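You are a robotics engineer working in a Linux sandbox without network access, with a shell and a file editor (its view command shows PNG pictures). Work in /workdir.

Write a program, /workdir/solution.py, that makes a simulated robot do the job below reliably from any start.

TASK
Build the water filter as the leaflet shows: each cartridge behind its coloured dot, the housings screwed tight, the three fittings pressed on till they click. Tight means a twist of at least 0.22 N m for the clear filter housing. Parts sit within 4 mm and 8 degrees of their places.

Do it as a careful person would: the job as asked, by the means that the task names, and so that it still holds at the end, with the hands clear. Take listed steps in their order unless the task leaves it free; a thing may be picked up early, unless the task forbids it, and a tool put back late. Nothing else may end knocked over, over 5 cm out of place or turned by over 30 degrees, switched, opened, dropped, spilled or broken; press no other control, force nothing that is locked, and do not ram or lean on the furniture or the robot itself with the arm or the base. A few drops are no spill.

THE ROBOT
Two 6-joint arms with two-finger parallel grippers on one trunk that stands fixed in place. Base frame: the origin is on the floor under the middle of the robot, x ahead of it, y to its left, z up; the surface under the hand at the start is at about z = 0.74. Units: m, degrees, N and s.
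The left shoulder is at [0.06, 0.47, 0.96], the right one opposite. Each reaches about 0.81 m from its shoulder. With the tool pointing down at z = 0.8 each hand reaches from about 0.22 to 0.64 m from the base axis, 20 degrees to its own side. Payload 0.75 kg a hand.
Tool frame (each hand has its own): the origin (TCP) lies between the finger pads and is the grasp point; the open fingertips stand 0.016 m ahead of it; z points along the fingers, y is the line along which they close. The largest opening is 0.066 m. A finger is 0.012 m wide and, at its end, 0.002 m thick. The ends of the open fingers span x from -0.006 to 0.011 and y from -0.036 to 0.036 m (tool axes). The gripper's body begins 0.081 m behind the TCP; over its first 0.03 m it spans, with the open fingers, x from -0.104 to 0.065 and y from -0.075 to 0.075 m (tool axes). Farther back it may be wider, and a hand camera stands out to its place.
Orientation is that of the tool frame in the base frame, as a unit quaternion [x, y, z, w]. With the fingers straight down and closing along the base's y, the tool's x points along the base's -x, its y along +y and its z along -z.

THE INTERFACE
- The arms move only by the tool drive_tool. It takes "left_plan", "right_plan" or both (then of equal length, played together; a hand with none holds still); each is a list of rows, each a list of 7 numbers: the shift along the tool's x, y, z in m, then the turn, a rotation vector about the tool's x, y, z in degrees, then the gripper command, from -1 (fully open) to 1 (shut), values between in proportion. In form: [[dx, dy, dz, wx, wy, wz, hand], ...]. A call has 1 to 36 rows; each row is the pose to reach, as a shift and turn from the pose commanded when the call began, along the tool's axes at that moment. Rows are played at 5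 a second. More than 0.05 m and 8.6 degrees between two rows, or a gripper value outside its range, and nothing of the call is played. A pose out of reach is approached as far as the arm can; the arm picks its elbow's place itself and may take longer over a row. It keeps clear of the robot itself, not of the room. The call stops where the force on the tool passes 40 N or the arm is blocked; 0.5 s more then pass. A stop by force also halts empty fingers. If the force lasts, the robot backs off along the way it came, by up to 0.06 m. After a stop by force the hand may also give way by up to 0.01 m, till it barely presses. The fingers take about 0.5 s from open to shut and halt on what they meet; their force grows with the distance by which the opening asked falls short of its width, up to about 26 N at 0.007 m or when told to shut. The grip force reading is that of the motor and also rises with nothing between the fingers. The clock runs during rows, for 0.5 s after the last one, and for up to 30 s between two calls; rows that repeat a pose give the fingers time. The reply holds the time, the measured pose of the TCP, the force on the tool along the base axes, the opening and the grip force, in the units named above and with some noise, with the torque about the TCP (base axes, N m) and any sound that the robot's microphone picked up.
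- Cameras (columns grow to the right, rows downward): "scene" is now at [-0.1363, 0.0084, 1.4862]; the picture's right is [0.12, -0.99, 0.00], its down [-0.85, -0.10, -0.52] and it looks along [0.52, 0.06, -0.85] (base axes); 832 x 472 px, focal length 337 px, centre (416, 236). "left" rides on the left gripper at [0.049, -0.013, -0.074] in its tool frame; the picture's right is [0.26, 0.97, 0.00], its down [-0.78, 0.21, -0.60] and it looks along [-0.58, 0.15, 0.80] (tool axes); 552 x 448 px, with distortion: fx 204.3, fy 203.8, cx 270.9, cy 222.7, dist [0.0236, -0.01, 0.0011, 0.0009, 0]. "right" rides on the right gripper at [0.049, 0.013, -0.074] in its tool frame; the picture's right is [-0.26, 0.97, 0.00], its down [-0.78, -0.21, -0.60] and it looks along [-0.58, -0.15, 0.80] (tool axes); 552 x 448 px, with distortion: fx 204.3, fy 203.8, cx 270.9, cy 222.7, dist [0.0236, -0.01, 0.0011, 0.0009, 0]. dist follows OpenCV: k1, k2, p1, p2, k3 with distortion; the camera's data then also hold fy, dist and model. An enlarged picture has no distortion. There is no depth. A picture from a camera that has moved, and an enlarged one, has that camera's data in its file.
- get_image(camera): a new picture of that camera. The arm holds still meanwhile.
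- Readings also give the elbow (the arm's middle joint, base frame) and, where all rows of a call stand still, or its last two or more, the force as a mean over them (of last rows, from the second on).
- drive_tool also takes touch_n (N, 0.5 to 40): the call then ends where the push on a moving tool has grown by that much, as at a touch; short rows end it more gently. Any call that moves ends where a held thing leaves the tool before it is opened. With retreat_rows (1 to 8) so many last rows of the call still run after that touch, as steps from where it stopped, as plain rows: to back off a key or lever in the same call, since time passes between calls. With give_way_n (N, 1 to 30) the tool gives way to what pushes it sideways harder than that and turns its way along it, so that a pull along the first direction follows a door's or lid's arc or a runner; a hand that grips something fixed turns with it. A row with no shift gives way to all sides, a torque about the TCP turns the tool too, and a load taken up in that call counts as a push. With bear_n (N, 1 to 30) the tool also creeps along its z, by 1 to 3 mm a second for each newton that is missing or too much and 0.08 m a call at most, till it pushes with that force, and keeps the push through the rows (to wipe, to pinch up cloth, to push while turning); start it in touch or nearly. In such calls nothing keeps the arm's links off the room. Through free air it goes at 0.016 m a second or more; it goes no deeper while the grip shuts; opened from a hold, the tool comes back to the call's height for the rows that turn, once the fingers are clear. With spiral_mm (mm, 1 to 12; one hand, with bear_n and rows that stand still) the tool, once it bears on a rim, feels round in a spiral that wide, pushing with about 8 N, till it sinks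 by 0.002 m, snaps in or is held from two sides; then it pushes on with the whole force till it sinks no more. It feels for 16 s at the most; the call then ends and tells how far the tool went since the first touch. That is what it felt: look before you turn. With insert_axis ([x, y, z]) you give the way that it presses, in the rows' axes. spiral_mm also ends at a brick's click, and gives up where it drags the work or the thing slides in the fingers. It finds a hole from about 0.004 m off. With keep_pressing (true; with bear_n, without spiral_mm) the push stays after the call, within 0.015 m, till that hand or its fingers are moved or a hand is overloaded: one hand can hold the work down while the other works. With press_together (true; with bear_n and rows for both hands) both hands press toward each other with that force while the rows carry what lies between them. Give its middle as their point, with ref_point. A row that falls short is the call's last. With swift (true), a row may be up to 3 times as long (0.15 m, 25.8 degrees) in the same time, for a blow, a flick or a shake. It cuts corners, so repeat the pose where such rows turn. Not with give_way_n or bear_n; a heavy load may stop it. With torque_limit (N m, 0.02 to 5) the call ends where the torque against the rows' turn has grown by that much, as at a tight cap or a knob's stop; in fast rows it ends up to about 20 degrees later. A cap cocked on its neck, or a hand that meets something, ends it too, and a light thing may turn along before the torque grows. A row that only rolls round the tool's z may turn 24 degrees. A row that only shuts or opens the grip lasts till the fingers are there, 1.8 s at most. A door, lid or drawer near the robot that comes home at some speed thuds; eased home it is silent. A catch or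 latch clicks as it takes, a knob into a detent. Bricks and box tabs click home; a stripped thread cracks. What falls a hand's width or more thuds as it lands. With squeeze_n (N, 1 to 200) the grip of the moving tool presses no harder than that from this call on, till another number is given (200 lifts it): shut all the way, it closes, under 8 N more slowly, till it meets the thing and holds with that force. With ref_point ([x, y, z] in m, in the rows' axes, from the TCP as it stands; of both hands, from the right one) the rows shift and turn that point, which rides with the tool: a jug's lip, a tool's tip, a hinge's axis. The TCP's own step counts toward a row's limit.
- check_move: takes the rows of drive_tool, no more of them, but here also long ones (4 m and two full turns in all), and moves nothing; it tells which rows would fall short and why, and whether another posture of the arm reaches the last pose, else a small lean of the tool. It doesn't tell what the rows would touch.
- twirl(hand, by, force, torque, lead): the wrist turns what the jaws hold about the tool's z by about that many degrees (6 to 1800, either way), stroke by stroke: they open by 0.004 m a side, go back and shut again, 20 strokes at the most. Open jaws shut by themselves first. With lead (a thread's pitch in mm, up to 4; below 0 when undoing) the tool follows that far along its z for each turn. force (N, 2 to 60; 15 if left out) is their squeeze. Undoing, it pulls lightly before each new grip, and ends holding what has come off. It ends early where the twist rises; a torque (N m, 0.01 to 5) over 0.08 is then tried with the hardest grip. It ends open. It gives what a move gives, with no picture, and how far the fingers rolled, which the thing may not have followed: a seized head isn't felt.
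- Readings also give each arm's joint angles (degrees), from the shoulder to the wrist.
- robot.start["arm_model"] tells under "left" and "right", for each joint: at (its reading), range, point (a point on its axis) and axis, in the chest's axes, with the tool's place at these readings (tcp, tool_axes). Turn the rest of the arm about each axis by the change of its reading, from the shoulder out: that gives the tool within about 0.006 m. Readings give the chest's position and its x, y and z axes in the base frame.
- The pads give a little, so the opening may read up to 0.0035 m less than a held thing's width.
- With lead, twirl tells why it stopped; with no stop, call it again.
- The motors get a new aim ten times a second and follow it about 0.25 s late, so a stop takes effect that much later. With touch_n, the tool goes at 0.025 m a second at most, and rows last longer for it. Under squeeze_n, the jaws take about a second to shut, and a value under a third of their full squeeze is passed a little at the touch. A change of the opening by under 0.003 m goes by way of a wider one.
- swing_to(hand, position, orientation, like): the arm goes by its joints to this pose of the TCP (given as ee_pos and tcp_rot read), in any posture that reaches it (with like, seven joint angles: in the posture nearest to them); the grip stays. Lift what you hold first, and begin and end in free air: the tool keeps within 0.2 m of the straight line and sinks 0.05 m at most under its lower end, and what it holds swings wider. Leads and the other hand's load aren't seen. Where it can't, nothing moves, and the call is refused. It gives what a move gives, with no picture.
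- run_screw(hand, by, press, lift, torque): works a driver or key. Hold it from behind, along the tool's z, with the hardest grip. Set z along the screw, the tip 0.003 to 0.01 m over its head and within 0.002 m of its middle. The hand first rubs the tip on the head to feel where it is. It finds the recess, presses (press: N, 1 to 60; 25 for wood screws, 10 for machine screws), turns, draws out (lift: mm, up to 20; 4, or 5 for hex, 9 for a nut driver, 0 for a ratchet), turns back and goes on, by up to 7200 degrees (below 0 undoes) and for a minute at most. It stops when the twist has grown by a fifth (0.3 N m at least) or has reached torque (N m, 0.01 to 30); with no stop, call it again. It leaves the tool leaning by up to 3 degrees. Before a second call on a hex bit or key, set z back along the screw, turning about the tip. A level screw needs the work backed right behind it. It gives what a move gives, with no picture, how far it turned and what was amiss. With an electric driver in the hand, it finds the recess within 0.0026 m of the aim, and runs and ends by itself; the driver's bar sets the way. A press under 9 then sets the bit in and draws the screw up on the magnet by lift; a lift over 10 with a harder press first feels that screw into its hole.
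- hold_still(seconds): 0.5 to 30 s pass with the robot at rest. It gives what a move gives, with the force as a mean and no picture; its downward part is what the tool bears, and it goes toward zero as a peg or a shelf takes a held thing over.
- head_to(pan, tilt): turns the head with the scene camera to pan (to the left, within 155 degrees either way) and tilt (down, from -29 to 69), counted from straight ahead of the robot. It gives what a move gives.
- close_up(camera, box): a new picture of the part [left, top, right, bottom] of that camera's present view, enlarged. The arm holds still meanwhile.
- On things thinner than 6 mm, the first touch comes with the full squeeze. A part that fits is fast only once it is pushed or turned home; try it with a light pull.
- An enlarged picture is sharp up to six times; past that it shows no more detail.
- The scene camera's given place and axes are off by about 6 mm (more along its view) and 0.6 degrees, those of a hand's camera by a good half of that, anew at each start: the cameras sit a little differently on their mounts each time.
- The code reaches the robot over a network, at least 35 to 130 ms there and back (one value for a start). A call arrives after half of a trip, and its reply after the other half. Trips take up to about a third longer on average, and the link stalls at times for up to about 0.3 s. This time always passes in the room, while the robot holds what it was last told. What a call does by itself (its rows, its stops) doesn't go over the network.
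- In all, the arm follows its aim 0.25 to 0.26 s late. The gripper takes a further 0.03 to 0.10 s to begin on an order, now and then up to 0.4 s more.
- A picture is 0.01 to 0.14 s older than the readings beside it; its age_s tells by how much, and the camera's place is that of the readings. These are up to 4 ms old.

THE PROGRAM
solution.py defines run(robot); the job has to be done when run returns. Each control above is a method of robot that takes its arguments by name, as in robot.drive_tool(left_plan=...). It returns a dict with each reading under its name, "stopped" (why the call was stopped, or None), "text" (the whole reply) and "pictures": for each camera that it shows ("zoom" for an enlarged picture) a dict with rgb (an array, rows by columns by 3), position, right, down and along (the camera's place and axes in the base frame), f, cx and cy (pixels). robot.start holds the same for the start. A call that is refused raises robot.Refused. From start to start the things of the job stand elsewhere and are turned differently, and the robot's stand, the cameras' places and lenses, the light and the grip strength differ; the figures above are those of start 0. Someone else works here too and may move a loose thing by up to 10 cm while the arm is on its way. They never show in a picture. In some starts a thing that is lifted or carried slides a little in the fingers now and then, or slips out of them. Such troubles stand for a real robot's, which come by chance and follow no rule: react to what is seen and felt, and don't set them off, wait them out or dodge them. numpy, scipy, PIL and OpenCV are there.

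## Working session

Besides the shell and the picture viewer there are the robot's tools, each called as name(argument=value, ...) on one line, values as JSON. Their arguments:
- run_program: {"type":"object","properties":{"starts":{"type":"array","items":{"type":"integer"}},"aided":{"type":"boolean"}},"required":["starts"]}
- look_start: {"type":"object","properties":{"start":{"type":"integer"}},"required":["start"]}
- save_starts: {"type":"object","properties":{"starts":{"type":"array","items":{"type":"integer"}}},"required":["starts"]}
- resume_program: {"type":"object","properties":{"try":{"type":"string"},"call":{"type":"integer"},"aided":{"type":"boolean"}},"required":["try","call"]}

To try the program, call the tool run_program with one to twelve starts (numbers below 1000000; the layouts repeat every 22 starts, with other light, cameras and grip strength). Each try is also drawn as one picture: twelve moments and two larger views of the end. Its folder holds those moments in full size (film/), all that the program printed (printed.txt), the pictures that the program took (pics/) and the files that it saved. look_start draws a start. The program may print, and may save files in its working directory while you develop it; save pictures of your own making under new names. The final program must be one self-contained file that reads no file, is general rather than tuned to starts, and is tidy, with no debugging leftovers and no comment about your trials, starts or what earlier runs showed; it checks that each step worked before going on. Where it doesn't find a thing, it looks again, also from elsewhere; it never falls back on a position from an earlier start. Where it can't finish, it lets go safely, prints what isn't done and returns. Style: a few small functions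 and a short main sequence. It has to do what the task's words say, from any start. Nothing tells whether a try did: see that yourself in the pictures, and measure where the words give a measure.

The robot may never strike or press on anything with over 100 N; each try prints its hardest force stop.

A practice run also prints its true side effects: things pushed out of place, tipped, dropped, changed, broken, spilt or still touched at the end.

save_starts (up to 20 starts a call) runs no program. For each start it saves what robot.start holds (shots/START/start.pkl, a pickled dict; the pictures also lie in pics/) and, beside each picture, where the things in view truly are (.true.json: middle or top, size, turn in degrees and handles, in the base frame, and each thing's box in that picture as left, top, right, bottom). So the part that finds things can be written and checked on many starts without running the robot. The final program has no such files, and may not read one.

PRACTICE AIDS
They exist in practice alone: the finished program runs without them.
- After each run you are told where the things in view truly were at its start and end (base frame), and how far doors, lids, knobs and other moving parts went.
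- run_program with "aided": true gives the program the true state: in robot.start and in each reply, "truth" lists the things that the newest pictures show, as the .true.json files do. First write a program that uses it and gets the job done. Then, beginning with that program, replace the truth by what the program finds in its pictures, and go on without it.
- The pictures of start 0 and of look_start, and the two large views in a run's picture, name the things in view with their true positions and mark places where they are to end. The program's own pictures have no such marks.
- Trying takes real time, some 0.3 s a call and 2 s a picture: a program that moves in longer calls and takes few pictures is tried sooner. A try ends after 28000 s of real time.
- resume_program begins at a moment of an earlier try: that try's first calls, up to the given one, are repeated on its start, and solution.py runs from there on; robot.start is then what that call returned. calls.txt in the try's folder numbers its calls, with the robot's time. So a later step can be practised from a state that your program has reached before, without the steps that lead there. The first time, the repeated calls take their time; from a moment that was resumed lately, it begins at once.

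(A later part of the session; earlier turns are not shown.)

```bash
cd /workdir; for s in 67 68 73 77; do echo == $s; grep -E "PLAN|PRINT|lower x|BAD" runs/029_start$s/log.txt | cut -c1-230; done
```

```text
== 67
#81 PRINT LAID elbow [([0.359, -0.347, 0.749], 73.0, 90)]
#83 PLAN fallen elbow RELAY  [343.9 -12.9 740. ] yaw -16 right [ 25. 160.   0.] [ 348.  -349.8  740. ] pick cost 4.4 of 17.3
#106 PRINT MOVED elbow [([0.355, -0.013, 0.749], 74.0, 90)]
#107 PLAN fallen elbow RELAY RIGHT [343.9 -12.9 740. ] yaw 70 right [ 45. 340.   0.] [344.7 -14.7 740. ] pick cost 1.9 of 3.3
#140   lower x12 [-2.5 -5.5 46.4] [ 74.  56.  68. -51.  60. -58.] lead [ 2.2  5.7  6.1  1.1 -0.5  0.3] F [ 0.   2.3 -0.6]
#140 PRINT setback: the hand does not get where it should
#157   lower x12 [-1.5 -3.2 59. ] [ 74.  55.  68. -50.  60. -69.] lead [ 2.2  6.1 -4.2  0.1 -0.4  0.4] F [-0.9 -1.8  1. ]
#157 PRINT setback: the hand does not get where it should
#171 PRINT AFTER elbow [([0.411, -0.081, 0.755], -100.0, 0)]
#197 PRINT LAID housing [([0.523, -0.258, 0.802], 82.0, 0), ([0.324, -0.273, 0.802], 65.0, 0), ([0.39, -0.361, 0.773], 155.0, 86)]
#199 PLAN fallen housing RELAY RIGHT [ 384.5 -362.9  740. ] yaw -50 right [-35. 250.   0.] [ 389.  -366.9  740. ] pick cost 2.7 of 4.2
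#223 PRINT MOVED housing [([0.523, -0.258, 0.802], 82.0, 0), ([0.324, -0.273, 0.802], 65.0, 0), ([0.389, -0.359, 0.802], -13.0, 0)]
#248 PRINT LAID spout [([0.38, -0.066, 0.75], 22.0, 95)]
#250 PLAN white cartridge RELAY  [ 494.5 -362.7  740. ] yaw 40 right [50. 50. 40.] [508.6 121.5 740. ] pick cost 2.9 of 11.8
#278 PRINT MOVED spout [([0.38, -0.066, 0.75], 22.0, 95)]
#280 PRINT setback: no way is found to carry the fallen spout
#282 PRINT AFTER spout [([0.38, -0.066, 0.75], 22.0, 95)]
#283 PRINT setback: no way is found to carry the fallen spout
#284 PRINT AFTER spout [([0.38, -0.066, 0.75], 22.0, 95)]
#285 PRINT setback: no way is found to carry the fallen spout
#286 PRINT AFTER spout [([0.38, -0.066, 0.75], 22.0, 95)]
#287 PRINT setback: no way is found to carry the fallen spout
#288 PRINT AFTER spout [([0.38, -0.066, 0.75], 22.0, 95)]
#289 PRINT setback: no way is found to carry the fallen spout
#290 PRINT AFTER spout [([0.38, -0.066, 0.75], 22.0, 95)]
#312 PRINT LAID end piece [([0.382, 0.079, 0.746], 171.0, 0), ([0.346, 0.18, 0.754], -60.0, 89), ([0.361, -0.162, 0.746], 53.0, 0)]
#314 PLAN fallen end piece RELAY RIGHT [343.5 177.1 740. ] yaw -110 left [-45. 210.   0.] [342.8 177.  740. ] pick cost 4.2 of 7.3
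#338 PRINT MOVED end piece [([0.382, 0.079, 0.746], 171.0, 0), ([0.345, 0.178, 0.746], 165.0, 0), ([0.361, -0.162, 0.746], 53.0, 0)]
#351   fit56 left green cartridge BAD q0.17 n116 chi0.6 [ 0.6  0.1 -0.2  0.1  0.1  0. ]
#351   fit57 left green cartridge BAD q0.17 n117 chi0.3 [ 0.6  0.1 -0.2  0.3  0.   0. ]
#351 PRINT setback the green cartridge is not in the fingers
#355 PRINT The water filter is built.
== 68
#81 PRINT LAID white cartridge [([0.424, 0.024, 0.758], -157.0, 90)]
#83 PLAN fallen white cartridge RELAY RIGHT [413.6  43.  740. ] yaw 60 left [ 55. 290.   0.] [424.1  17.4 740. ] pick cost 4.9 of 6.9
#110 PRINT MOVED white cartridge [([0.418, 0.047, 0.79], -69.0, 0)]
#135 PRINT LAID end piece [([0.515, 0.196, 0.746], -126.0, 0), ([0.339, 0.19, 0.754], -86.0, 84), ([0.413, -0.032, 0.746], -90.0, 0)]
#138 PLAN fallen end piece RELAY RIGHT [334.5 193.5 740. ] yaw -130 left [-45. 200.   0.] [338.4 187.1 740. ] pick cost 2.7 of 5.1
#154   lower x12 [2.8 4.6 5.5] [-65.  42. 106.  61.  55.  41.] lead [-2.9 -2.4  0.5  0.3  0.2 -1.4] F [ 5.8 -1.9  1. ]
#167   lower x12 [ 3.1  4.5 22.6] [-65.  43. 106.  63.  54.  41.] lead [-2.9 -2.4  0.5  0.3  0.2 -1.4] F [4.1 1.2 4.3]
#167 PRINT setback: the hand does not get where it should
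#172 PRINT AFTER end piece [([0.515, 0.196, 0.746], -126.0, 0), ([0.339, 0.19, 0.754], -86.0, 84), ([0.413, -0.032, 0.746], -90.0, 0)]
#176 PLAN fallen end piece RELAY RIGHT [334.5 193.5 740. ] yaw -130 left [-45. 200.   0.] [340.5 186.1 740. ] pick cost 2.5 of 5.2
#192   lower x12 [ 2.8  7.  11.6] [-65.  41. 106.  61.  55.  43.] lead [-2.1 -5.6  0.2 -0.  -0.1 -1. ] F [ 5.1 -0.3 -5.3]
#192 PRINT setback: the hand does not get where it should
#197 PRINT AFTER end piece [([0.515, 0.196, 0.746], -126.0, 0), ([0.339, 0.19, 0.754], -86.0, 84), ([0.413, -0.032, 0.746], -90.0, 0)]
#198 PLAN fallen end piece RELAY RIGHT [334.5 193.5 740. ] yaw -130 left [-45. 200.   0.] [340.8 186.1 740. ] pick cost 2.5 of 5.2
#222   lower x12 [ 3.5  0.1 23.4] [-66.  43. 105.  63.  54.  41.] lead [-3.5 -6.3  1.1 -0.2 -0.1 -1.4] F [4.7 2.7 3.7]
#222 PRINT setback: the hand does not get where it should
#227 PRINT AFTER end piece [([0.515, 0.196, 0.746], -126.0, 0), ([0.339, 0.19, 0.754], -86.0, 84), ([0.413, -0.032, 0.746], -90.0, 0)]
#228 PLAN fallen end piece RELAY RIGHT [334.5 193.5 740. ] yaw -130 left [-45. 200.   0.] [341.  185.3 740. ] pick cost 2.5 of 5.2
#244   lower x12 [ 2.   3.2 15.4] [-65.  40. 105.  60.  55.  44.] lead [-1.5 -5.3  0.8 -0.4 -0.3 -1. ] F [ 6.  -1.5 -3.5]
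#257   lower x12 [ 2.8  1.1 19.9] [-65.  44. 105.  63.  53.  40.] lead [-1.5 -5.3  0.8 -0.4 -0.3 -1. ] F [4.8 1.2 4.3]
#257 PRINT setback: the hand does not get where it should
#262 PRINT AFTER end piece [([0.515, 0.196, 0.746], -126.0, 0), ([0.339, 0.19, 0.754], -86.0, 84), ([0.413, -0.032, 0.746], -90.0, 0)]
#263 PLAN fallen end piece RELAY RIGHT [334.5 193.5 740. ] yaw -130 left [55. 20.  0.] [341.2 185.3 740. ] pick cost 2.4 of 5.1
#288 PRINT MOVED end piece [([0.515, 0.196, 0.746], -126.0, 0), ([0.332, 0.198, 0.746], 67.0, 0), ([0.413, -0.032, 0.746], -90.0, 0)]
#289 PLAN spout RELAY  [ 491.5 -297.5  740. ] yaw 19 right [  0. 120. 260.] [359.1 -27.8 740. ] pick cost 0.5 of 6.7
#312 PRINT MOVED end piece [([0.515, 0.196, 0.746], -126.0, 0), ([0.332, 0.198, 0.746], 67.0, 0), ([0.413, -0.032, 0.746], -90.0, 0)]
#339 PRINT LAID spout [([0.438, -0.213, 0.75], 159.0, 95)]
#341 PLAN housing RELAY  [ 461.5 -297.3  740. ] yaw -10 right [  0.  30. 350.] [ 522.6 -170.5  740. ] pick cost 0.7 of 6.9
#367 PRINT MOVED spout [([0.438, -0.213, 0.75], 159.0, 95)]
#404 PLAN housing RELAY  [575.1 282.  740. ] yaw -20 left [ 50. 300. 340.] [ 380.1 -185.1  740. ] pick cost 1.6 of 12.0
#428 PRINT MOVED spout [([0.438, -0.213, 0.75], 159.0, 95)]
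#430 PLAN fallen spout RELAY  [ 442.5 -137.2  740. ] yaw 148 right [ 25. 250.  80.] [ 463.2 -201.7  740. ] pick cost 2.0 of 15.4
#455 PRINT MOVED spout [([0.456, -0.163, 0.75], -121.0, 95)]
#456 PLAN fallen spout RELAY RIGHT [ 442.5 -137.2  740. ] yaw -120 right [ 45. 150.   0.] [ 443.9 -136.1  740. ] pick cost 2.9 of 3.1
#481 PRINT MOVED spout [([0.428, -0.151, 0.81], -128.0, 0)]
#502 PRINT LAID elbow [([0.363, -0.084, 0.755], -43.0, 180)]
#504 PLAN fallen elbow RELAY  [333.2 -16.5 740. ] yaw -14 right [  5.  50. 300.] [359.7 -87.  740. ] pick cost 0.7 of 11.5
#521 PRINT call cap
== 73
#82 PRINT LAID elbow [([0.332, 0.101, 0.749], -61.0, 90)]
#85 PLAN fallen elbow RELAY  [318.   51.4 740. ] yaw 30 left [ 15.  30. 180.] [336.6 105.  740. ] pick cost 2.2 of 15.4
#107 PRINT MOVED elbow [([0.325, 0.052, 0.749], 119.0, 90)]
#108 PLAN fallen elbow RELAY RIGHT [318.   51.4 740. ] yaw 30 left [-35. 210.   0.] [315.6  51.  740. ] pick cost 3.3 of 7.4
#124   lower x12 [-0.8  1.9 32.7] [-73.  54.  69.  37.  68.  62.] lead [ 2.  -2.5  3.3 -0.8 -0.6 -0.2] F [0.7 1.9 0.7]
#124 PRINT setback: the hand does not get where it should
#129 PRINT AFTER elbow [([0.325, 0.052, 0.749], 119.0, 90)]
#130 PLAN fallen elbow RELAY RIGHT [318.   51.4 740. ] yaw 30 left [-35. 210.   0.] [317.   49.6 740. ] pick cost 3.2 of 7.2
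#146   lower x12 [ 0.7  0.3 30.5] [-73.  55.  68.  37.  68.  62.] lead [ 2.9 -2.2  5.9 -0.9 -0.5 -0.2] F [-0.4  0.2  2.2]
#146 PRINT setback: the hand does not get where it should
#151 PRINT AFTER elbow [([0.325, 0.052, 0.749], 119.0, 90)]
#152 PLAN fallen elbow RELAY RIGHT [318.   51.4 740. ] yaw 30 left [-35. 210.   0.] [316.9  49.4 740. ] pick cost 3.3 of 7.3
#168   lower x12 [ 0.7 -1.6 31.4] [-73.  55.  68.  36.  68.  63.] lead [ 2.4 -2.   4.5 -0.8 -0.6 -0. ] F [0.  0.7 1. ]
#168 PRINT setback: the hand does not get where it should
#173 PRINT AFTER elbow [([0.325, 0.052, 0.749], 119.0, 90)]
#174 PLAN fallen elbow RELAY RIGHT [318.   51.4 740. ] yaw 30 left [-35. 210.   0.] [316.8  49.7 740. ] pick cost 3.2 of 7.2
#190   lower x12 [ 0.4 -2.  32.2] [-73.  54.  68.  36.  68.  63.] lead [ 2.5 -0.7  3.4 -0.5 -0.6  0.1] F [-0.4 -0.5  0.2]
#190 PRINT setback: the hand does not get where it should
#195 PRINT AFTER elbow [([0.325, 0.052, 0.749], 119.0, 90)]
#196 PLAN fallen elbow RELAY RIGHT [318.   51.4 740. ] yaw 30 left [-35. 210.   0.] [317.   49.9 740. ] pick cost 3.1 of 7.1
#212   lower x12 [ 0.1 -0.1 32.5] [-73.  54.  69.  36.  68.  63.] lead [ 3.3 -1.5  3.  -0.4 -0.7  0.1] F [-0.1  0.8  1.6]
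#212 PRINT setback: the hand does not get where it should
#217 PRINT AFTER elbow [([0.325, 0.052, 0.749], 119.0, 90)]
#236 PRINT LAID housing [([0.476, -0.197, 0.802], 89.0, 0), ([0.489, -0.325, 0.768], 69.0, 90), ([0.308, -0.089, 0.802], 106.0, 0)]
#238 PLAN fallen housing RELAY RIGHT [ 455.4 -275.6  740. ] yaw -70 right [ 45. 340.   0.] [ 486.7 -323.5  740. ] pick cost 4.1 of 5.0
#263 PRINT MOVED housing [([0.476, -0.197, 0.802], 89.0, 0), ([0.457, -0.276, 0.802], 76.0, 0), ([0.308, -0.089, 0.802], 106.0, 0)]
#284 PRINT LAID spout [([0.249, -0.256, 0.75], 149.0, 95)]
#287 PLAN fallen spout RELAY RIGHT [ 265.4 -279.8  740. ] yaw -120 right [-45. 420.   0.] [ 249.8 -285.7  740. ] pick cost 4.5 of 6.3
#310 PRINT MOVED spout [([0.258, -0.302, 0.81], -117.0, 0)]
#332 PRINT LAID green cartridge [([0.282, 0.003, 0.758], -9.0, 90)]
#335 PLAN housing RELAY  [ 396.5 -326.9  740. ] yaw -30 right [  0.  60. 330.] [308.4 -88.9 740. ] pick cost 0.2 of 8.7
#359 PRINT MOVED green cartridge [([0.282, 0.003, 0.758], -9.0, 90)]
#360 PLAN fallen green cartridge RELAY RIGHT [260.5 -59.9 740. ] yaw -50 right [35. 80.  0.] [279.4   1.4 740. ] pick cost 8.1 of 10.1
#377 PRINT setback: the green cartridge has slipped
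#382 PRINT AFTER green cartridge [([0.306, -0.03, 0.758], -7.0, 90)]
#400   lower x12 [12.3  2.1  9.3] [  50.   59.   77.   62.   60. -130.] lead [-25.    0.6 -20.   -1.2   0.6   3.7] F [-0.4 -0.8  1.7]
#400 PRINT setback the hand does not get where it should
#404 PRINT The water filter is built.
== 77
#82 PRINT LAID spout [([0.425, 0.087, 0.751], -51.0, 89)]
#85 PLAN fallen spout RELAY  [295.5  62.1 740. ] yaw -80 left [ 50.  40. 240.] [429.9 117.9 740. ] pick cost 5.0 of 26.8
#100 PRINT setback: the fallen spout has slipped
#105 PRINT AFTER spout [([0.407, 0.123, 0.75], 131.0, 95)]
#108 PLAN black cartridge RELAY  [ 485.3 -414.1  740. ] yaw 40 right [45. 60. 40.] [396.7 159.6 740. ] pick cost 1.5 of 7.8
#132 PRINT MOVED spout [([0.407, 0.123, 0.75], 131.0, 95)]
#134 PLAN fallen spout RELAY RIGHT [434.6 105.  740. ] yaw -70 left [45. 40.  0.] [437.7 119.7 740. ] pick cost 4.3 of 5.9
#157 PRINT MOVED spout [([0.444, 0.089, 0.81], -70.0, 0)]
#183 PRINT LAID black cartridge [([0.371, -0.082, 0.758], -80.0, 90)]
#185 PLAN fallen black cartridge RELAY RIGHT [358.5 -86.7 740. ] yaw 170 right [35. 10.  0.] [371.1 -82.2 740. ] pick cost 2.7 of 4.3
#209 PRINT MOVED black cartridge [([0.361, -0.082, 0.79], 116.0, 0)]
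#231 PRINT LAID housing [([0.52, -0.28, 0.802], 89.0, 0), ([0.315, -0.417, 0.773], -179.0, 85), ([0.351, -0.235, 0.802], 67.0, 0)]
#253   fit43 left base BAD q0.00 n0 chi0.0 [ 0. -0.  0.  0.  0. -0.]
#276 PLAN fallen housing RELAY RIGHT [ 305.4 -417.8  740. ] yaw -50 right [-35. 270.   0.] [ 309.3 -415.9  740. ] pick cost 1.9 of 4.4
#300 PRINT MOVED housing [([0.52, -0.28, 0.802], 89.0, 0), ([0.307, -0.416, 0.802], 50.0, 0), ([0.351, -0.235, 0.802], 67.0, 0)]
#322 PRINT LAID elbow [([0.381, 0.108, 0.749], 180.0, 90)]
#325 PLAN spout RELAY  [ 544.7 -382.9  740. ] yaw -10 right [60. 10. 60.] [433.5 108.  740. ] pick cost 2.4 of 10.6
#355 PRINT MOVED elbow [([0.381, 0.108, 0.749], 180.0, 90)]
#357 PLAN fallen elbow RELAY RIGHT [345.2  73.1 740. ] yaw 80 right [45. 90.  0.] [379.2 101.  740. ] pick cost 5.1 of 8.7
#388   lower x12 [ 2.1 -0.2 55.8] [ 75.  64.  51. -50.  56. -78.] lead [ 1.   6.  25.   2.2 -1.3  0.4] F [ 0.4 -0.9  0.2]
#388 PRINT setback: the hand does not get where it should
#404   lower x12 [-0.6 -4.1 53.2] [ 75.  66.  47. -47.  61. -79.] lead [-0.7  4.7  8.8  0.8 -0.5 -0. ] F [-0.6 -2.2  1.2]
#404 PRINT setback: the hand does not get where it should
#417 PRINT AFTER elbow [([0.347, 0.13, 0.755], -80.0, 0)]
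#424   fit72 left end piece BAD q0.00 n0 chi0.0 [0. 0. 0. 0. 0. 0.]
#424   fit73 left end piece BAD q0.00 n0 chi0.0 [0. 0. 0. 0. 0. 0.]
#424 PRINT setback the end piece is not where it was
#428 PRINT The water filter is built.
```

```bash
cd /workdir; sed -n '/^#107 PLAN/,/^#171/p' runs/029_start67/log.txt | cut -c1-260 | head -30; echo; sed -n '/^#138 PLAN/,/^#172/p' runs/029_start68/log.txt | cut -c1-260 | head -20; echo; sed -n '/^#108 PLAN/,/^#129/p' runs/029_start73/log.txt | cut -c1-260 | head -10; echo;  sed -n '/^#360 PLAN/,/^#404/p' runs/029_start73/log.txt | cut -c1-260 | head -40
```

```text
#107 PLAN fallen elbow RELAY RIGHT [343.9 -12.9 740. ] yaw 70 right [ 45. 340.   0.] [344.7 -14.7 740. ] pick cost 1.9 of 3.3
#111   fit18 right fallen elbow OK q0.37 n206 chi1.0 [ 1.4  0.1 -0.1 -0.5  0.1  0.5]
#113   fit19 right fallen elbow OK q0.37 n263 chi1.3 [ 1.1 -0.2 -0.   0.1 -0.4 -0.1]
#122   fit20 right fallen elbow OK q0.57 n195 chi2.2 [-1.6  1.6  0.7  0.7 -0.2 -0.1]
#123 in hand [4.5 0.1 9.2] 0.0349
#123   sits [  9.4  -8.8  21.5 -78.   63.2  78. ]
#126     drive_tool ["right hand out of reach, : row 35 (row 35: the arm would meet the robot's body; short by 0.001 m and 6.0 degrees)"]
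#126   carried elbow foot at 48 sag 6
#127     drive_tool ["right hand out of reach, : row 1 (row 1: the arm would meet the robot's body; short by 0.004 m and 2.0 degrees)"]
#128   fit21 right elbow OK q0.55 n150 chi0.6 [-0.2  0.   0.7 -0.3 -0.1  0.8]
#129     drive_tool ["right hand out of reach, : row 1 (row 1: the arm would meet the robot's body; short by 0.009 m and 2.0 degrees)"]
#130     drive_tool ["right hand out of reach, : row 1 (row 1: the arm would meet the robot's body; short by 0.009 m and 2.0 degrees)"]
#131     drive_tool ["right hand out of reach, : row 1 (row 1: the arm would meet the robot's body; short by 0.009 m and 2.0 degrees)"]
#132     drive_tool ["right hand out of reach, : row 1 (row 1: the arm would meet the robot's body; short by 0.009 m and 2.0 degrees)"]
#133     drive_tool ["right hand out of reach, : row 1 (row 1: the arm would meet the robot's body; short by 0.009 m and 2.0 degrees)"]
#134     drive_tool ["right hand out of reach, : row 1 (row 1: the arm would meet the robot's body; short by 0.01 m and 2.0 degrees)"]
#135     drive_tool ["right hand out of reach, : row 1 (row 1: the arm would meet the robot's body; short by 0.009 m and 2.0 degrees)"]
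#136     drive_tool ["right hand out of reach, : row 1 (row 1: the arm would meet the robot's body; short by 0.009 m and 2.0 degrees)"]
#137     drive_tool ["right hand out of reach, : row 1 (row 1: the arm would meet the robot's body; short by 0.009 m and 2.0 degrees)"]
#138     drive_tool ["right hand out of reach, : row 1 (row 1: the arm would meet the robot's body; short by 0.01 m and 2.0 degrees)"]
#139     drive_tool ["right hand out of reach, : row 1 (row 1: the arm would meet the robot's body; short by 0.01 m and 2.0 degrees)"]
#140     drive_tool ["right hand out of reach, : row 1 (row 1: the arm would meet the robot's body; short by 0.01 m and 2.0 degrees)"]
#140   lower x12 [-2.5 -5.5 46.4] [ 74.  56.  68. -51.  60. -58.] lead [ 2.2  5.7  6.1  1.1 -0.5  0.3] F [ 0.   2.3 -0.6]
#140 PRINT setback: the hand does not get where it should
#143   carried elbow foot at 74 sag -4
#144     drive_tool ["right hand out of reach, : row 2 (row 2: the arm would meet the robot's body; short by 0.011 m and 0.0 degrees)"]
#145   fit22 right elbow OK q0.54 n148 chi0.0 [-0. -0.  0. -0. -0.  0.]
#146     drive_tool ["right hand out of reach, : row 1 (row 1: the arm would meet the robot's body; short by 0.012 m and 0.0 degrees)"]
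#147     drive_tool ["right hand out of reach, : row 1 (row 1: the arm would meet the robot's body; short by 0.012 m and 0.0 degrees)"]
#148     drive_tool ["right hand out of reach, : row 1 (row 1: the arm would meet the robot's body; short by 0.011 m and 0.0 degrees)"]

#138 PLAN fallen end piece RELAY RIGHT [334.5 193.5 740. ] yaw -130 left [-45. 200.   0.] [338.4 187.1 740. ] pick cost 2.7 of 5.1
#142   fit20 left fallen end piece OK q0.27 n152 chi0.9 [ 1.4 -1.9  0.8  0.   0.1 -4.3]
#142   fit21 left fallen end piece OK q0.27 n152 chi0.8 [ 1.4 -1.9  0.8  0.   0.1 -4.3]
#144     drive_tool ["left hand out of reach, : row 4 (row 4: the arm would meet the robot's body; short by 0.008 m and 0.0 degrees)"]
#145     drive_tool ["left hand out of reach, : row 1 (row 1: the arm would meet the robot's body; short by 0.007 m and 1.0 degrees)"]
#146     drive_tool ["left hand out of reach, : row 1 (row 1: the arm would meet the robot's body; short by 0.007 m and 1.0 degrees)"]
#147     drive_tool ["left hand out of reach, : row 1 (row 1: the arm would meet the robot's body; short by 0.008 m and 1.0 degrees)"]
#148     drive_tool ["left hand out of reach, : row 1 (row 1: the arm would meet the robot's body; short by 0.007 m and 1.0 degrees)"]
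#149     drive_tool ["left hand out of reach, : row 1 (row 1: the arm would meet the robot's body; short by 0.006 m and 1.0 degrees)"]
#150     drive_tool ["left hand out of reach, : row 1 (row 1: the arm would meet the robot's body; short by 0.007 m and 1.0 degrees)"]
#151     drive_tool ["left hand out of reach, : row 1 (row 1: the arm would meet the robot's body; short by 0.007 m and 1.0 degrees)"]
#152     drive_tool ["left hand out of reach, : row 1 (row 1: the arm would meet the robot's body; short by 0.008 m and 1.0 degrees)"]
#153     drive_tool ["left hand out of reach, : row 1 (row 1: the arm would meet the robot's body; short by 0.008 m and 1.0 degrees)"]
#154     drive_tool ["left hand out of reach, : row 1 (row 1: the arm would meet the robot's body; short by 0.007 m and 1.0 degrees)"]
#154   lower x12 [2.8 4.6 5.5] [-65.  42. 106.  61.  55.  41.] lead [-2.9 -2.4  0.5  0.3  0.2 -1.4] F [ 5.8 -1.9  1. ]
#155   fit22 left fallen end piece OK q0.27 n161 chi0.6 [ 0.1 -0.  -0.1  0.   0.3 -0. ]
#155   fit23 left fallen end piece OK q0.27 n161 chi0.6 [ 0.1 -0.  -0.1  0.   0.3 -0. ]
#156     drive_tool ["left hand out of reach, : row 1 (row 1: the arm would meet the robot's body; short by 0.011 m and 0.0 degrees)"]
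#157     drive_tool ["left hand out of reach, : row 1 (row 1: the arm would meet the robot's body; short by 0.01 m and 0.0 degrees)"]
#158     drive_tool ["left hand out of reach, : row 1 (row 1: the arm would meet the robot's body; short by 0.011 m and 0.0 degrees)"]

#108 PLAN fallen elbow RELAY RIGHT [318.   51.4 740. ] yaw 30 left [-35. 210.   0.] [315.6  51.  740. ] pick cost 3.3 of 7.4
#112   fit18 left fallen elbow OK q0.35 n286 chi0.8 [ 0.8 -3.3 -0.5 -0.2 -0.1 -0. ]
#112   fit19 left fallen elbow OK q0.35 n286 chi0.6 [ 0.8 -3.3 -0.5 -0.1 -0.1 -0. ]
#113     drive_tool ["left hand out of reach, : row 1 (row 1: the arm would meet the robot's body; short by 0.006 m and 0.0 degrees)"]
#114     drive_tool ["left hand out of reach, : row 1 (row 1: the arm would meet the robot's body; short by 0.012 m and 0.0 degrees)"]
#115     drive_tool ["left hand out of reach, : row 1 (row 1: the arm would meet the robot's body; short by 0.011 m and 0.0 degrees)"]
#116     drive_tool ["left hand out of reach, : row 1 (row 1: the arm would meet the robot's body; short by 0.01 m and 0.0 degrees)"]
#117     drive_tool ["left hand out of reach, : row 1 (row 1: the arm would meet the robot's body; short by 0.011 m and 0.0 degrees)"]
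#118     drive_tool ["left hand out of reach, : row 1 (row 1: the arm would meet the robot's body; short by 0.012 m and 0.0 degrees)"]
#119     drive_tool ["left hand out of reach, : row 1 (row 1: the arm would meet the robot's body; short by 0.011 m and 0.0 degrees)"]

#360 PLAN fallen green cartridge RELAY RIGHT [260.5 -59.9 740. ] yaw -50 right [35. 80.  0.] [279.4   1.4 740. ] pick cost 8.1 of 10.1
#364   fit59 right fallen green cartridge OK q0.43 n139 chi0.9 [-0.7  1.   1.2  0.  -0.1 -0.2]
#366   fit60 right fallen green cartridge OK q0.31 n201 chi1.0 [ 1.2 -0.1  0.6  0.   0.   0.1]
#366   fit61 right fallen green cartridge OK q0.31 n201 chi0.8 [ 1.2 -0.1  0.6  0.   0.   0.1]
#372   fit62 right fallen green cartridge OK q0.38 n162 chi1.3 [-1.1 -0.4  0.8  0.   0.3 -0.7]
#373 in hand [ 5.4  0.1 10.4] 0.0339
#373   sits [-17.5  -0.   47.    0.   90.   -0. ]
#375     swing_to ['stopped (right hand): the held thing left the tool C=M']
#376   carried green cartridge foot at 106 sag -7
#377 PRINT setback: the green cartridge has slipped
#377 FORGET green cartridge [261.5 -59.7 773.9]
#382 PRINT AFTER green cartridge [([0.306, -0.03, 0.758], -7.0, 90)]
#386   fit63 right end piece OK q0.74 n124 chi0.8 [-2.3  0.1  1.   0.  -0.   0. ]
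#388   fit64 right end piece OK q0.69 n118 chi0.7 [ 0.   0.4 -0.1  0.2  0.   0. ]
#400   lower x12 [12.3  2.1  9.3] [  50.   59.   77.   62.   60. -130.] lead [-25.    0.6 -20.   -1.2   0.6   3.7] F [-0.4 -0.8  1.7]
#400 PRINT setback the hand does not get where it should
#404 PRINT The water filter is built.
```

```bash
cd /workdir; for s in 66 70 75 84; do echo == $s; grep -E "PLAN|PRINT|lower x|BAD|stopped|force" runs/029_start$s/log.txt | grep -v "no way\|AFTER spout" | cut -c1-200; done
```

```text
== 66
#81 PRINT LAID housing [([0.529, -0.134, 0.802], -172.0, 0), ([0.51, -0.244, 0.768], -97.0, 90), ([0.369, -0.066, 0.802], 66.0, 0)]
#83 PLAN fallen housing RELAY RIGHT [ 508.8 -247.5  740. ] yaw -90 right [-35. 530.   0.] [ 509.6 -247.8  740. ] pick cost 3.4 of 5.4
#105 PRINT MOVED housing [([0.529, -0.134, 0.802], -172.0, 0), ([0.506, -0.243, 0.802], 113.0, 0), ([0.369, -0.066, 0.802], 66.0, 0)]
#127 PRINT LAID spout [([0.308, -0.16, 0.75], -173.0, 95)]
#130 PLAN white cartridge RELAY  [ 318.9 -197.2  740. ] yaw -90 left [ 45.  40. 270.] [548.3 241.7 740. ] pick cost 0.8 of 13.0
#156 PRINT MOVED spout [([0.308, -0.16, 0.75], -173.0, 95)]
#168 PRINT setback list index out of range
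#190 PRINT LAID elbow [([0.421, 0.017, 0.749], 1.0, 90)]
#192 PLAN housing RELAY  [549.6 252.5 740. ] yaw 90 left [ 20. 300.  90.] [369.1 -68.3 740. ] pick cost 0.5 of 9.7
#204     swing_to ['stopped (left hand): the held thing left the tool C=M']
#206 PRINT setback: the housing has slipped
#211 PRINT AFTER elbow [([0.421, 0.017, 0.749], 1.0, 90)]
#213 PLAN housing RELAY  [549.6 252.5 740. ] yaw 20 left [ 15. 300.  20.] [383.5 -52.4 740. ] pick cost 0.8 of 9.6
#237 PRINT MOVED elbow [([0.421, 0.017, 0.749], 1.0, 90)]
#238 PLAN end piece RELAY  [ 318.8 -247.2  740. ] yaw 170 right [ 25. 110. 170.] [389.5  66.9 740. ] pick cost 3.3 of 14.3
#265 PRINT MOVED elbow [([0.421, 0.017, 0.749], 1.0, 90)]
#266 PLAN ring RELAY  [399.6 212.7 740. ] yaw 0 left [  0. 300.   0.] [312.   66.3 740. ] pick cost 1.2 of 16.7
#290 PRINT MOVED elbow [([0.421, 0.017, 0.749], 1.0, 90)]
#291 PLAN end piece RELAY  [ 319.  -107.2  740. ] yaw -10 right [  0.  60. 350.] [284.8 -16.9 740. ] pick cost 0.7 of 13.7
#309     drive_tool ['stopped in row 1 (right hand): the force on the tool passed its limit at 40 N (the readings are from after the stop) C=M']
#309 PRINT setback: the hand met something on its way down
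#315     drive_tool ['stopped in row 2 (right hand): the force on the tool passed its limit at 45 N (the readings are from after the stop) C=M']
#315 PRINT setback: the hand met something on its way down
#321     drive_tool ['stopped in row 3 (right hand): the force on the tool passed its limit at 46 N (the readings are from after the stop) C=M']
#321 PRINT setback: the hand met something on its way down
#329 PRINT AFTER elbow [([0.421, 0.017, 0.749], 1.0, 90)]
#333 PRINT AFTER elbow [([0.421, 0.017, 0.749], 1.0, 90)]
#356 PRINT LAID end piece [([0.339, -0.065, 0.754], -145.0, 84), ([0.298, -0.123, 0.746], 92.0, 180), ([0.317, -0.248, 0.746], -125.0, 0)]
#358 PLAN fallen end piece RELAY  [319.3  82.8 740. ] yaw -150 right [ 25. 210. 210.] [ 297.1 -124.7  740. ] pick cost 4.1 of 17.3
#383 PRINT MOVED end piece [([0.339, -0.065, 0.754], -145.0, 84), ([0.318, 0.084, 0.746], -55.0, 180), ([0.317, -0.248, 0.746], -125.0, 0)]
#385 PLAN fallen end piece RELAY RIGHT [319.3  82.8 740. ] yaw -140 left [ 55. 210.   0.] [319.7  83.  740. ] pick cost 3.4 of 4.8
#409 PRINT MOVED end piece [([0.339, -0.065, 0.754], -145.0, 84), ([0.318, 0.085, 0.754], -50.0, 89), ([0.317, -0.248, 0.746], -125.0, 0)]
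#411 PLAN fallen end piece RELAY RIGHT [319.3  82.8 740. ] yaw -130 left [ 55. 220.   0.] [318.1  82.5 740. ] pick cost 2.4 of 5.2
#434 PRINT MOVED end piece [([0.339, -0.065, 0.754], -145.0, 84), ([0.317, 0.085, 0.746], -48.0, 0), ([0.317, -0.248, 0.746], -125.0, 0)]
#436 PLAN fallen end piece RELAY RIGHT [319.2 -27.2 740. ] yaw 50 left [ 55. 290.   0.] [338.3 -67.4 740. ] pick cost 3.2 of 6.6
#461 PRINT MOVED end piece [([0.322, -0.024, 0.746], 40.0, 0), ([0.317, 0.085, 0.746], -48.0, 0), ([0.317, -0.248, 0.746], -125.0, 0)]
#462 PRINT The water filter is built.
== 70
#81 PRINT LAID housing [([0.388, -0.279, 0.768], -81.0, 90), ([0.507, -0.24, 0.802], 121.0, 0), ([0.367, -0.121, 0.802], 72.0, 0)]
#83 PLAN fallen housing RELAY RIGHT [ 389.6 -273.5  740. ] yaw -70 right [45. 10.  0.] [ 388.5 -276.8  740. ] pick cost 4.0 of 5.2
#111 PRINT MOVED housing [([0.388, -0.275, 0.802], -137.0, 0), ([0.507, -0.24, 0.802], 121.0, 0), ([0.367, -0.121, 0.802], 72.0, 0)]
#138 PRINT LAID spout [([0.365, 0.167, 0.752], -85.0, 96)]
#176 PRINT LAID elbow [([0.38, -0.049, 0.749], 36.0, 90)]
#178 PLAN fallen elbow RELAY RIGHT [363.1  16.  740. ] yaw 70 right [-35. 490.   0.] [375.7 -42.2 740. ] pick cost 2.5 of 5.6
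#201 PRINT MOVED elbow [([0.367, 0.022, 0.755], -110.0, 0)]
#225 PRINT LAID white cartridge [([0.45, 0.256, 0.757], -32.0, 90)]
#227 PLAN fallen white cartridge RELAY RIGHT [438.  247.7 740. ] yaw -130 left [45. 60.  0.] [445.8 254.1 740. ] pick cost 2.7 of 3.6
#252 PRINT MOVED white cartridge [([0.438, 0.248, 0.79], 90.0, 0)]
#276 PRINT LAID end piece [([0.389, 0.241, 0.746], -164.0, 0), ([0.428, 0.052, 0.746], 150.0, 0), ([0.355, -0.229, 0.746], -141.0, 0)]
#278 PRINT The water filter is built.
== 75
#80 PRINT LAID elbow [([0.39, -0.049, 0.754], -18.0, 133)]
#143   fit17 left base BAD q0.00 n0 chi0.0 [-0.  0.  0.  0.  0.  0.]
#218   fit21 right base BAD q0.00 n0 chi0.0 [0. 0. 0. 0. 0. 0.]
#266 PRINT setback: no elbow is to be seen
#267 PRINT AFTER elbow [([0.39, -0.049, 0.754], -18.0, 133)]
#303 PLAN fallen elbow RELAY RIGHT [439.6 124.5 740. ] yaw 100 left [ 45. 250.   0.] [472.5 269.5 740. ] pick cost 1.8 of 4.3
#307   fit24 left fallen elbow BAD q0.06 n204 chi1.3 [-2.3  6.7 -0.7  0.2 -0.   1.2]
#307   fit25 left fallen elbow BAD q0.07 n134 chi4.2 [31.   1.9  1.7 -0.1 -0.2 -4.3]
#307 PRINT setback: the fallen elbow is not where it was
#312 PRINT AFTER elbow [([0.39, -0.049, 0.754], -18.0, 133)]
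#334 PRINT LAID white cartridge [([0.403, 0.061, 0.764], 80.0, 100)]
#357 PLAN fallen white cartridge RELAY RIGHT [420.4  24.3 740. ] yaw -170 left [ 35. 350.   0.] [411.   56.7 740. ] pick cost 2.1 of 4.2
#372   fit34 left fallen white cartridge BAD q0.17 n182 chi4.2 [-12.5  -0.1  -1.5  -0.   -0.8   0.3]
#377   fit36 left white cartridge BAD q0.16 n136 chi1.6 [-0.3  1.  13.7  0.7 -0.3 -0. ]
#385 PRINT MOVED white cartridge [([0.418, 0.026, 0.79], -90.0, 0)]
#430 PRINT LAID housing [([0.571, -0.229, 0.802], 99.0, 0), ([0.562, -0.328, 0.802], 110.0, 0), ([0.399, -0.203, 0.768], -11.0, 90)]
#455 PLAN fallen housing RELAY RIGHT [ 352.6 -236.3  740. ] yaw -30 right [45. 80.  0.] [ 400.5 -208.3  740. ] pick cost 2.3 of 3.1
#479 PRINT MOVED housing [([0.571, -0.229, 0.802], 99.0, 0), ([0.562, -0.328, 0.802], 110.0, 0), ([0.358, -0.231, 0.802], -176.0, 0)]
#521 PRINT call cap
== 84
#80 PRINT LAID green cartridge [([0.396, 0.205, 0.761], -114.0, 94)]
#82 PLAN fallen green cartridge RELAY RIGHT [390.5 206.2 740. ] yaw -120 left [45.  0.  0.] [400.6 207.6 740. ] pick cost 2.9 of 3.3
#109 PRINT MOVED green cartridge [([0.391, 0.204, 0.79], -131.0, 0)]
#136 PRINT LAID end piece [([0.721, 0.279, 0.746], -161.0, 0), ([0.518, 0.265, 0.754], 129.0, 90), ([0.427, -0.158, 0.746], 30.0, 0)]
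#138 PLAN fallen end piece RELAY RIGHT [521.5 264.  740. ] yaw 70 left [-35. 400.   0.] [518.4 265.7 740. ] pick cost 3.1 of 7.4
#161 PRINT MOVED end piece [([0.721, 0.279, 0.746], -161.0, 0), ([0.52, 0.264, 0.746], 57.0, 0), ([0.427, -0.158, 0.746], 30.0, 0)]
#186 PRINT LAID spout [([0.318, -0.054, 0.727], -5.0, 97)]
#188 PLAN white cartridge RELAY  [335.3 -92.9 740. ] yaw -60 left [ 25.  30. 300.] [546.7 207.3 740. ] pick cost 0.5 of 12.3
#213 PRINT MOVED spout [([0.318, -0.054, 0.727], -5.0, 97)]
#216 PLAN housing RELAY  [ 332.  -282.8  740. ] yaw 80 right [15. 50. 80.] [ 569.9 -171.4  740. ] pick cost 0.5 of 7.2
#239 PRINT MOVED spout [([0.318, -0.054, 0.727], -5.0, 97)]
#267 PRINT LAID housing [([0.332, -0.282, 0.802], 158.0, 0), ([0.514, -0.238, 0.768], -120.0, 90), ([0.413, -0.065, 0.802], 116.0, 0)]
#269 PLAN fallen housing RELAY RIGHT [ 512.9 -235.9  740. ] yaw -80 right [-35. 510.   0.] [ 513.7 -237.9  740. ] pick cost 1.3 of 2.9
#292 PRINT MOVED housing [([0.332, -0.282, 0.802], 158.0, 0), ([0.513, -0.239, 0.802], -138.0, 0), ([0.413, -0.065, 0.802], 116.0, 0)]
#297   fit46 left elbow BAD q0.12 n155 chi2.6 [11.6 -5.8  0.5 -0.2 -0.3  1.2]
#314 PRINT LAID elbow [([0.407, 0.083, 0.749], -99.0, 91)]
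#316 PLAN fallen elbow RELAY RIGHT [337.4  27.1 740. ] yaw 150 left [ 55. 350.   0.] [400.8  85.2 740. ] pick cost 4.3 of 6.7
#340 PRINT MOVED elbow [([0.327, 0.029, 0.755], -32.0, 0)]
#341 PRINT The water filter is built.
```

```bash
cd /workdir; grep -l check_move dev/*.py; grep -n "check_move" -B8 -A8 $(grep -l check_move dev/*.py | tail -1) | head -60; sed -n 386,401p runs/029_start73/calls.txt | cut -c1-300; grep -h "meet the robot" runs/027_start*/log.txt | wc -l
```

```text
dev/e7.py
4-    a = b.arms[1]; first = True
5-    for y in (0.05, -0.2):
6-      for az, tilt in ((0, 0), (90, 0), (45, 0), (150, 0), (45, 30), (90, 30), (135, 30)):
7-        a.swing(a.inverse([tool_pose((0.35, y, 1.0), radians(az), radians(tilt))])[0]); out = []
8-        for z in (0.755, 0.79, 0.83):
9-            xs = np.arange(0.34, 0.1, -0.008)
10-            P = [tool_pose((x, y, z), radians(az), radians(tilt)) for x in xs]
11-            rows = [[*t[:3].tolist(), *np.degrees(t[3:]).tolist(), -1] for t in (difference(p, a.command) for p in P)]
12:            r = robot.check_move(right_plan=rows)
13-            if first: print(r['text'][:600], list(r)); first = False
14-            import re
15-            m = re.search(r'rows? (\d+)', r['text']); out.append((round(xs[int(m.group(1)) - 1], 3), 'body' in r['text']) if m else None)
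16-            if m and out[-1][1]:
17-                pts = apply(P[int(m.group(1)) - 1], hand_points(0.066)); out.append([round(pts[pts[:, 2] < h, 0].min(), 3) for h in (0.76, 0.8, 0.85, 0.9) if (pts[:, 2] < h).any()])
18-        print(y, az, tilt, str(out).replace('np.float64', ''))
386 613.5 s drive_tool
387 613.6 s close_up
388 615.2 s drive_tool
389 615.9 s drive_tool
390 616.7 s drive_tool
391 617.5 s drive_tool
392 618.2 s drive_tool
393 619.2 s drive_tool
394 620.1 s drive_tool
395 620.9 s drive_tool
396 621.7 s drive_tool
397 622.4 s drive_tool
398 623.2 s drive_tool
399 624.5 s drive_tool
400 625.4 s drive_tool
401 627.8 s drive_tool
0
```

View /workdir/runs/029_start67/fit056_green_cartridge.jpg

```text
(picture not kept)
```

```bash
cd /workdir; cat src/30_picture.py; sed -n 1,30p src/20_edges.py
```

```text
# ---------------------------------------------------------------- pictures

def camera_pose(data):
    axes = np.array([data["right"], data["down"], data["along"]]).T
    return frame(data["position"], Rotation.from_matrix(axes).as_rotvec())


class Picture:
    """An undistorted picture, its camera's pose, and a mask of the pixels that may be used."""

    def __init__(self, data, pose, white=None):
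        self.rgb, self.pose, self.white = data["rgb"].astype(np.float32), pose, white
        self.tones = 110 * np.log(self.rgb + TOE)
        self.focal, self.centre = data["f"], np.array([data["cx"], data["cy"]])
        self.usable = np.zeros(self.rgb.shape[:2], np.uint8)
        self.usable[4:-4, 4:-4] = 1
        self.slopes = {}

    def project(self, points):
        local = apply(inv(self.pose), points)
        return local[..., :2] / np.maximum(local[..., 2:], 0.005) * self.focal + self.centre

    def hide(self, points):
        hull = cv2.convexHull(self.project(points).clip(-3000, 3000).astype(np.int32))
        cv2.fillConvexPoly(self.usable, hull, 0)

    def colour_at(self, points):
        return np.median(sample(self.rgb, self.project(points)[None])[0], axis=0)

    def likeness(self, points, colour):
        """How like that colour the picture is at each point (hypotheses by points), from 0 to 1."""
        pixels = self.project(points)
        rgb = sample(self.rgb, pixels) / self.white + 0.01
        shares = rgb[..., ::2] / rgb.sum(-1, keepdims=True)
        off = ((shares - (colour.red, colour.blue)) ** 2).sum(-1) / colour.hue_spread ** 2
        return np.exp(-off / 2 - (np.log(rgb.mean(-1) / colour.light) / colour.light_spread) ** 2 / 2) * sample(self.usable, pixels)

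    def normals(self, edges, pose):
        points = apply(pose, edges[:, :3])
        tangent, outward = [self.project(points + 1e-4 * edges[:, k:k + 3] @ pose[:3, :3].T) - self.project(points) for k in (3, 6)]
        normals = unit(tangent)[:, ::-1] * (1, -1)
        return normals * np.where((normals * outward).sum(1) < 0, -1, 1)[:, None]

    def slope(self, contrast, blur):
        """The gradient of the colour that marks this contrast, as the height of a step."""
        if (contrast, blur) not in self.slopes:
            grey = cv2.GaussianBlur(self.tones @ CONTRAST[contrast], (0, 0), blur)
            both = np.dstack([cv2.Sobel(grey, -1, 1, 0), cv2.Sobel(grey, -1, 0, 1)])
            self.slopes[contrast, blur] = both * (-0.3 * blur) * self.usable[..., None]
        return self.slopes[contrast, blur]

    def agreement(self, pixels, normals, contrasts, blur):
        """How well the picture shows an edge at each pixel (hypotheses by points), from 0 to 1."""
        result = np.zeros(pixels.shape[:2], np.float32)
        normals = np.broadcast_to(normals, pixels.shape)
        for contrast in np.unique(contrasts):
            these = contrasts == contrast
            for channel in [contrast] if contrast != ANY else [LIGHT, PALE]:
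                g, n = sample(self.slope(channel, blur), pixels[:, these]), normals[:, these]
                across = g[..., 0] * n[..., 0] + g[..., 1] * n[..., 1]
                across = (np.abs(across) if contrast == ANY else across) - np.abs(g[..., 0] * n[..., 1] - g[..., 1] * n[..., 0])
                result[:, these] = np.maximum(result[:, these], across / (np.abs(across) + FAINT))
        return result

    def nearest_edges(self, pixels, normals, contrasts, reach):
        """For each point the way along its normal to the likeliest edge, and that edge's strength."""
        way = np.arange(-reach - 3, reach + 3.1, 0.5)
        lines = pixels[:, None] + way[:, None] * normals[:, None]
        colours = sum(sample(self.tones, lines + k * normals[:, None, ::-1] * (1, -1)) for k in (-2, 0, 2)) / 3
        change = -gaussian_filter1d(colours, 2.0, axis=1, order=1) * 6
        height = np.where(contrasts[:, None] == ANY, norm(change, axis=2) * 0.6,
                          np.einsum("nkc,nc->nk", change, CONTRAST[contrasts]))[:, 5:-5]
        peak = (height[:, 1:-1] >= height[:, :-2]) & (height[:, 1:-1] > height[:, 2:]) & (height[:, 1:-1] > 0)
        merit = peak * np.sqrt(height[:, 1:-1].clip(0)) * np.exp(-(way[6:-6] / reach) ** 2)
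        best = merit.argmax(1)
        a, b, c = [height[np.arange(len(best)), best + k] for k in range(3)]
        found = merit.max(1) > 0
        return (way[6:-6][best] + 0.25 * (a - c) / np.minimum(a - 2 * b + c, -1e-6)) * found, found * b / (abs(b) + FAINT)


def sample(image, pixels):
    pixels = pixels.astype(np.float32)
    return np.concatenate([cv2.remap(image, part, None, cv2.INTER_LINEAR)
                           for part in np.array_split(pixels, len(pixels) // 30000 + 1)])


def linearise(picture, model, pose, spread):
    """A model's usable edge points in the picture, and how they move with each unknown."""
    edges = model(apply(inv(pose), picture.pose[:3, 3]), pose)
    points = apply(pose, edges[:, :3])
    keep = sample(picture.usable, picture.project(points)[None])[0] > 0 if len(points) else []
    edges, points = edges[keep], points[keep]
    pixels = picture.project(points)
    shifts = (spread[:3].T[:, None] + np.cross(spread[3:].T[:, None], edges[:, :3])) @ pose[:3, :3].T
    return pixels, picture.normals(edges, pose), edges[:, 9].astype(int), (picture.project(points + 1e-3 * shifts) - pixels) * 1e3


def search(picture, pixels, normals, contrasts, motion):
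    """A few likely values of the unknowns, found by trying many, from blurred to sharp."""
    random, size = np.random.default_rng(0), len(motion)
    stiffness = np.einsum("anc,bnc->ab", motion, motion) / len(pixels)
    trials = random.normal(size=(4000, size)) * 1.2
    widest = np.sqrt(np.linalg.eigvalsh(stiffness)[-1])
    for blur in [b for b in (8, 4, 2) if b < widest / 2.5] + [1.2]:
        step = cholesky(inv(stiffness / (1.2 * blur) ** 2 + 2 * np.eye(size)))
        for _ in range(2):
            places = pixels + np.tensordot(trials, motion, 1)
            merit = picture.agreement(places, normals, contrasts, blur).mean(1) - 0.004 * (trials ** 2).sum(1)
            best, left = [], trials[np.argsort(-merit)[:400]]
            while len(left) and len(best) < 12:
                best.append(left[0])
                left = left[(((left - left[0]) @ stiffness) * (left - left[0])).sum(1) > (0.8 * blur) ** 2]
            trials = np.vstack([best, np.repeat(best, 60, 0) + random.normal(size=(60 * len(best), size)) @ step.T * 0.6])
    return best[:4]


def refine(picture, model, pose, spread, x, reaches=(5, 4, 3, 2, 2)):
    """The fit nearest to the unknowns x, by drawing the model's points to the picture's edges."""
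    for reach in reaches:
        pixels, normals, contrasts, motion = linearise(picture, model, twisted(pose, spread @ x), spread)
        if len(pixels) < 15:
            return Fit(pose, x, np.eye(len(x)), 0.0, 0)
        offset, strength = picture.nearest_edges(pixels, normals, contrasts, reach)
        slope, step = np.einsum("knc,nc->nk", motion, normals), 0 * x
        leeway = np.hypot(reach / 3, FACETS * picture.focal / norm((pose - picture.pose)[:3, 3]))
        for _ in range(4):
            weight = strength / (1 + ((offset - slope @ step) / leeway) ** 2) ** 2
            information = slope.T @ (slope * weight[:, None]) / EDGE_NOISE ** 2 + np.eye(len(x))
            step = np.linalg.solve(information, slope.T @ (weight * offset) / EDGE_NOISE ** 2 - x)
        x = x + step
    return Fit(twisted(pose, spread @ x), x, inv(information), weight.mean(), len(weight))


def fit(picture, model, pose, spread):
    """Fit an edge model whose pose may be off by twists of spread @ (unit normal unknowns)."""
    pixels, normals, contrasts, motion = linearise(picture, model, pose, spread)
    some = slice(None, None, len(pixels) // 250 + 1)
    guesses = search(picture, pixels[some], normals[some], contrasts[some], motion[:, some]) if len(pixels) >= 15 else []
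    return max([refine(picture, model, pose, spread, x) for x in guesses or [np.zeros(spread.shape[1])]],
               key=lambda found: found.quality * min(found.count / max(len(pixels), 1), 1) - 0.004 * norm(found.unknowns) ** 2)

# ---------------------------------------------------------------- edge models
# An edge model is an array with one row for each point: its place (3), its tangent (3),
# a direction that leads out of the surface there (3), and the contrast expected across it.

ANY, LIGHT, DARK, RED, BLUE, GREEN, BRASS, PALE = range(8)
CONTRAST = np.array([[0, 0, 0], [.33, .33, .33], [-.33, -.33, -.33], [1, -1, 0], [-1, 0, 1],
                     [-1, 1, 0], [0, 0, -.8], [-.7, 0, 1]], np.float32)


def line_edges(a, b, outward, contrast, step):
    a, b = np.array(a, float), np.array(b, float)
    count = max(int(norm(b - a) / step), 1)
    points = a + (b - a) * (np.arange(count)[:, None] + 0.5) / count
    return np.c_[points, np.tile(np.r_[unit(b - a), outward, contrast], (count, 1))]


def turned_edges(profile, eye, step, at=(0, 0)):
    """The outline of a turned shape. The profile runs from the top down in rows of radius and
    height (mm), contrast as an outline and contrast as an inner crease (None: not looked for)."""
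    r, z = np.array([row[:2] for row in profile]).T / 1000
    eye = eye - (*at, 0)
    bearing, distance = np.arctan2(eye[1], eye[0]), np.hypot(*eye[:2])
    count = max(int(2 * np.pi * abs(r).max() / step), 12)
    angle = bearing + np.arange(count) * 2 * np.pi / count
    radial, around = [np.c_[np.cos(a), np.sin(a), 0 * a] for a in (angle, angle + np.pi / 2)]
    out, up = -np.diff(z), np.diff(r)
    facing = out[:, None] * (radial @ eye - r[:-1, None]) + (up * (eye[2] - z[:-1]))[:, None] > 0
    facing = np.vstack([np.full(count, eye[2] > z[0]), facing, np.full(count, eye[2] < z[-1])])
    edges = [np.zeros((0, 10))]
```

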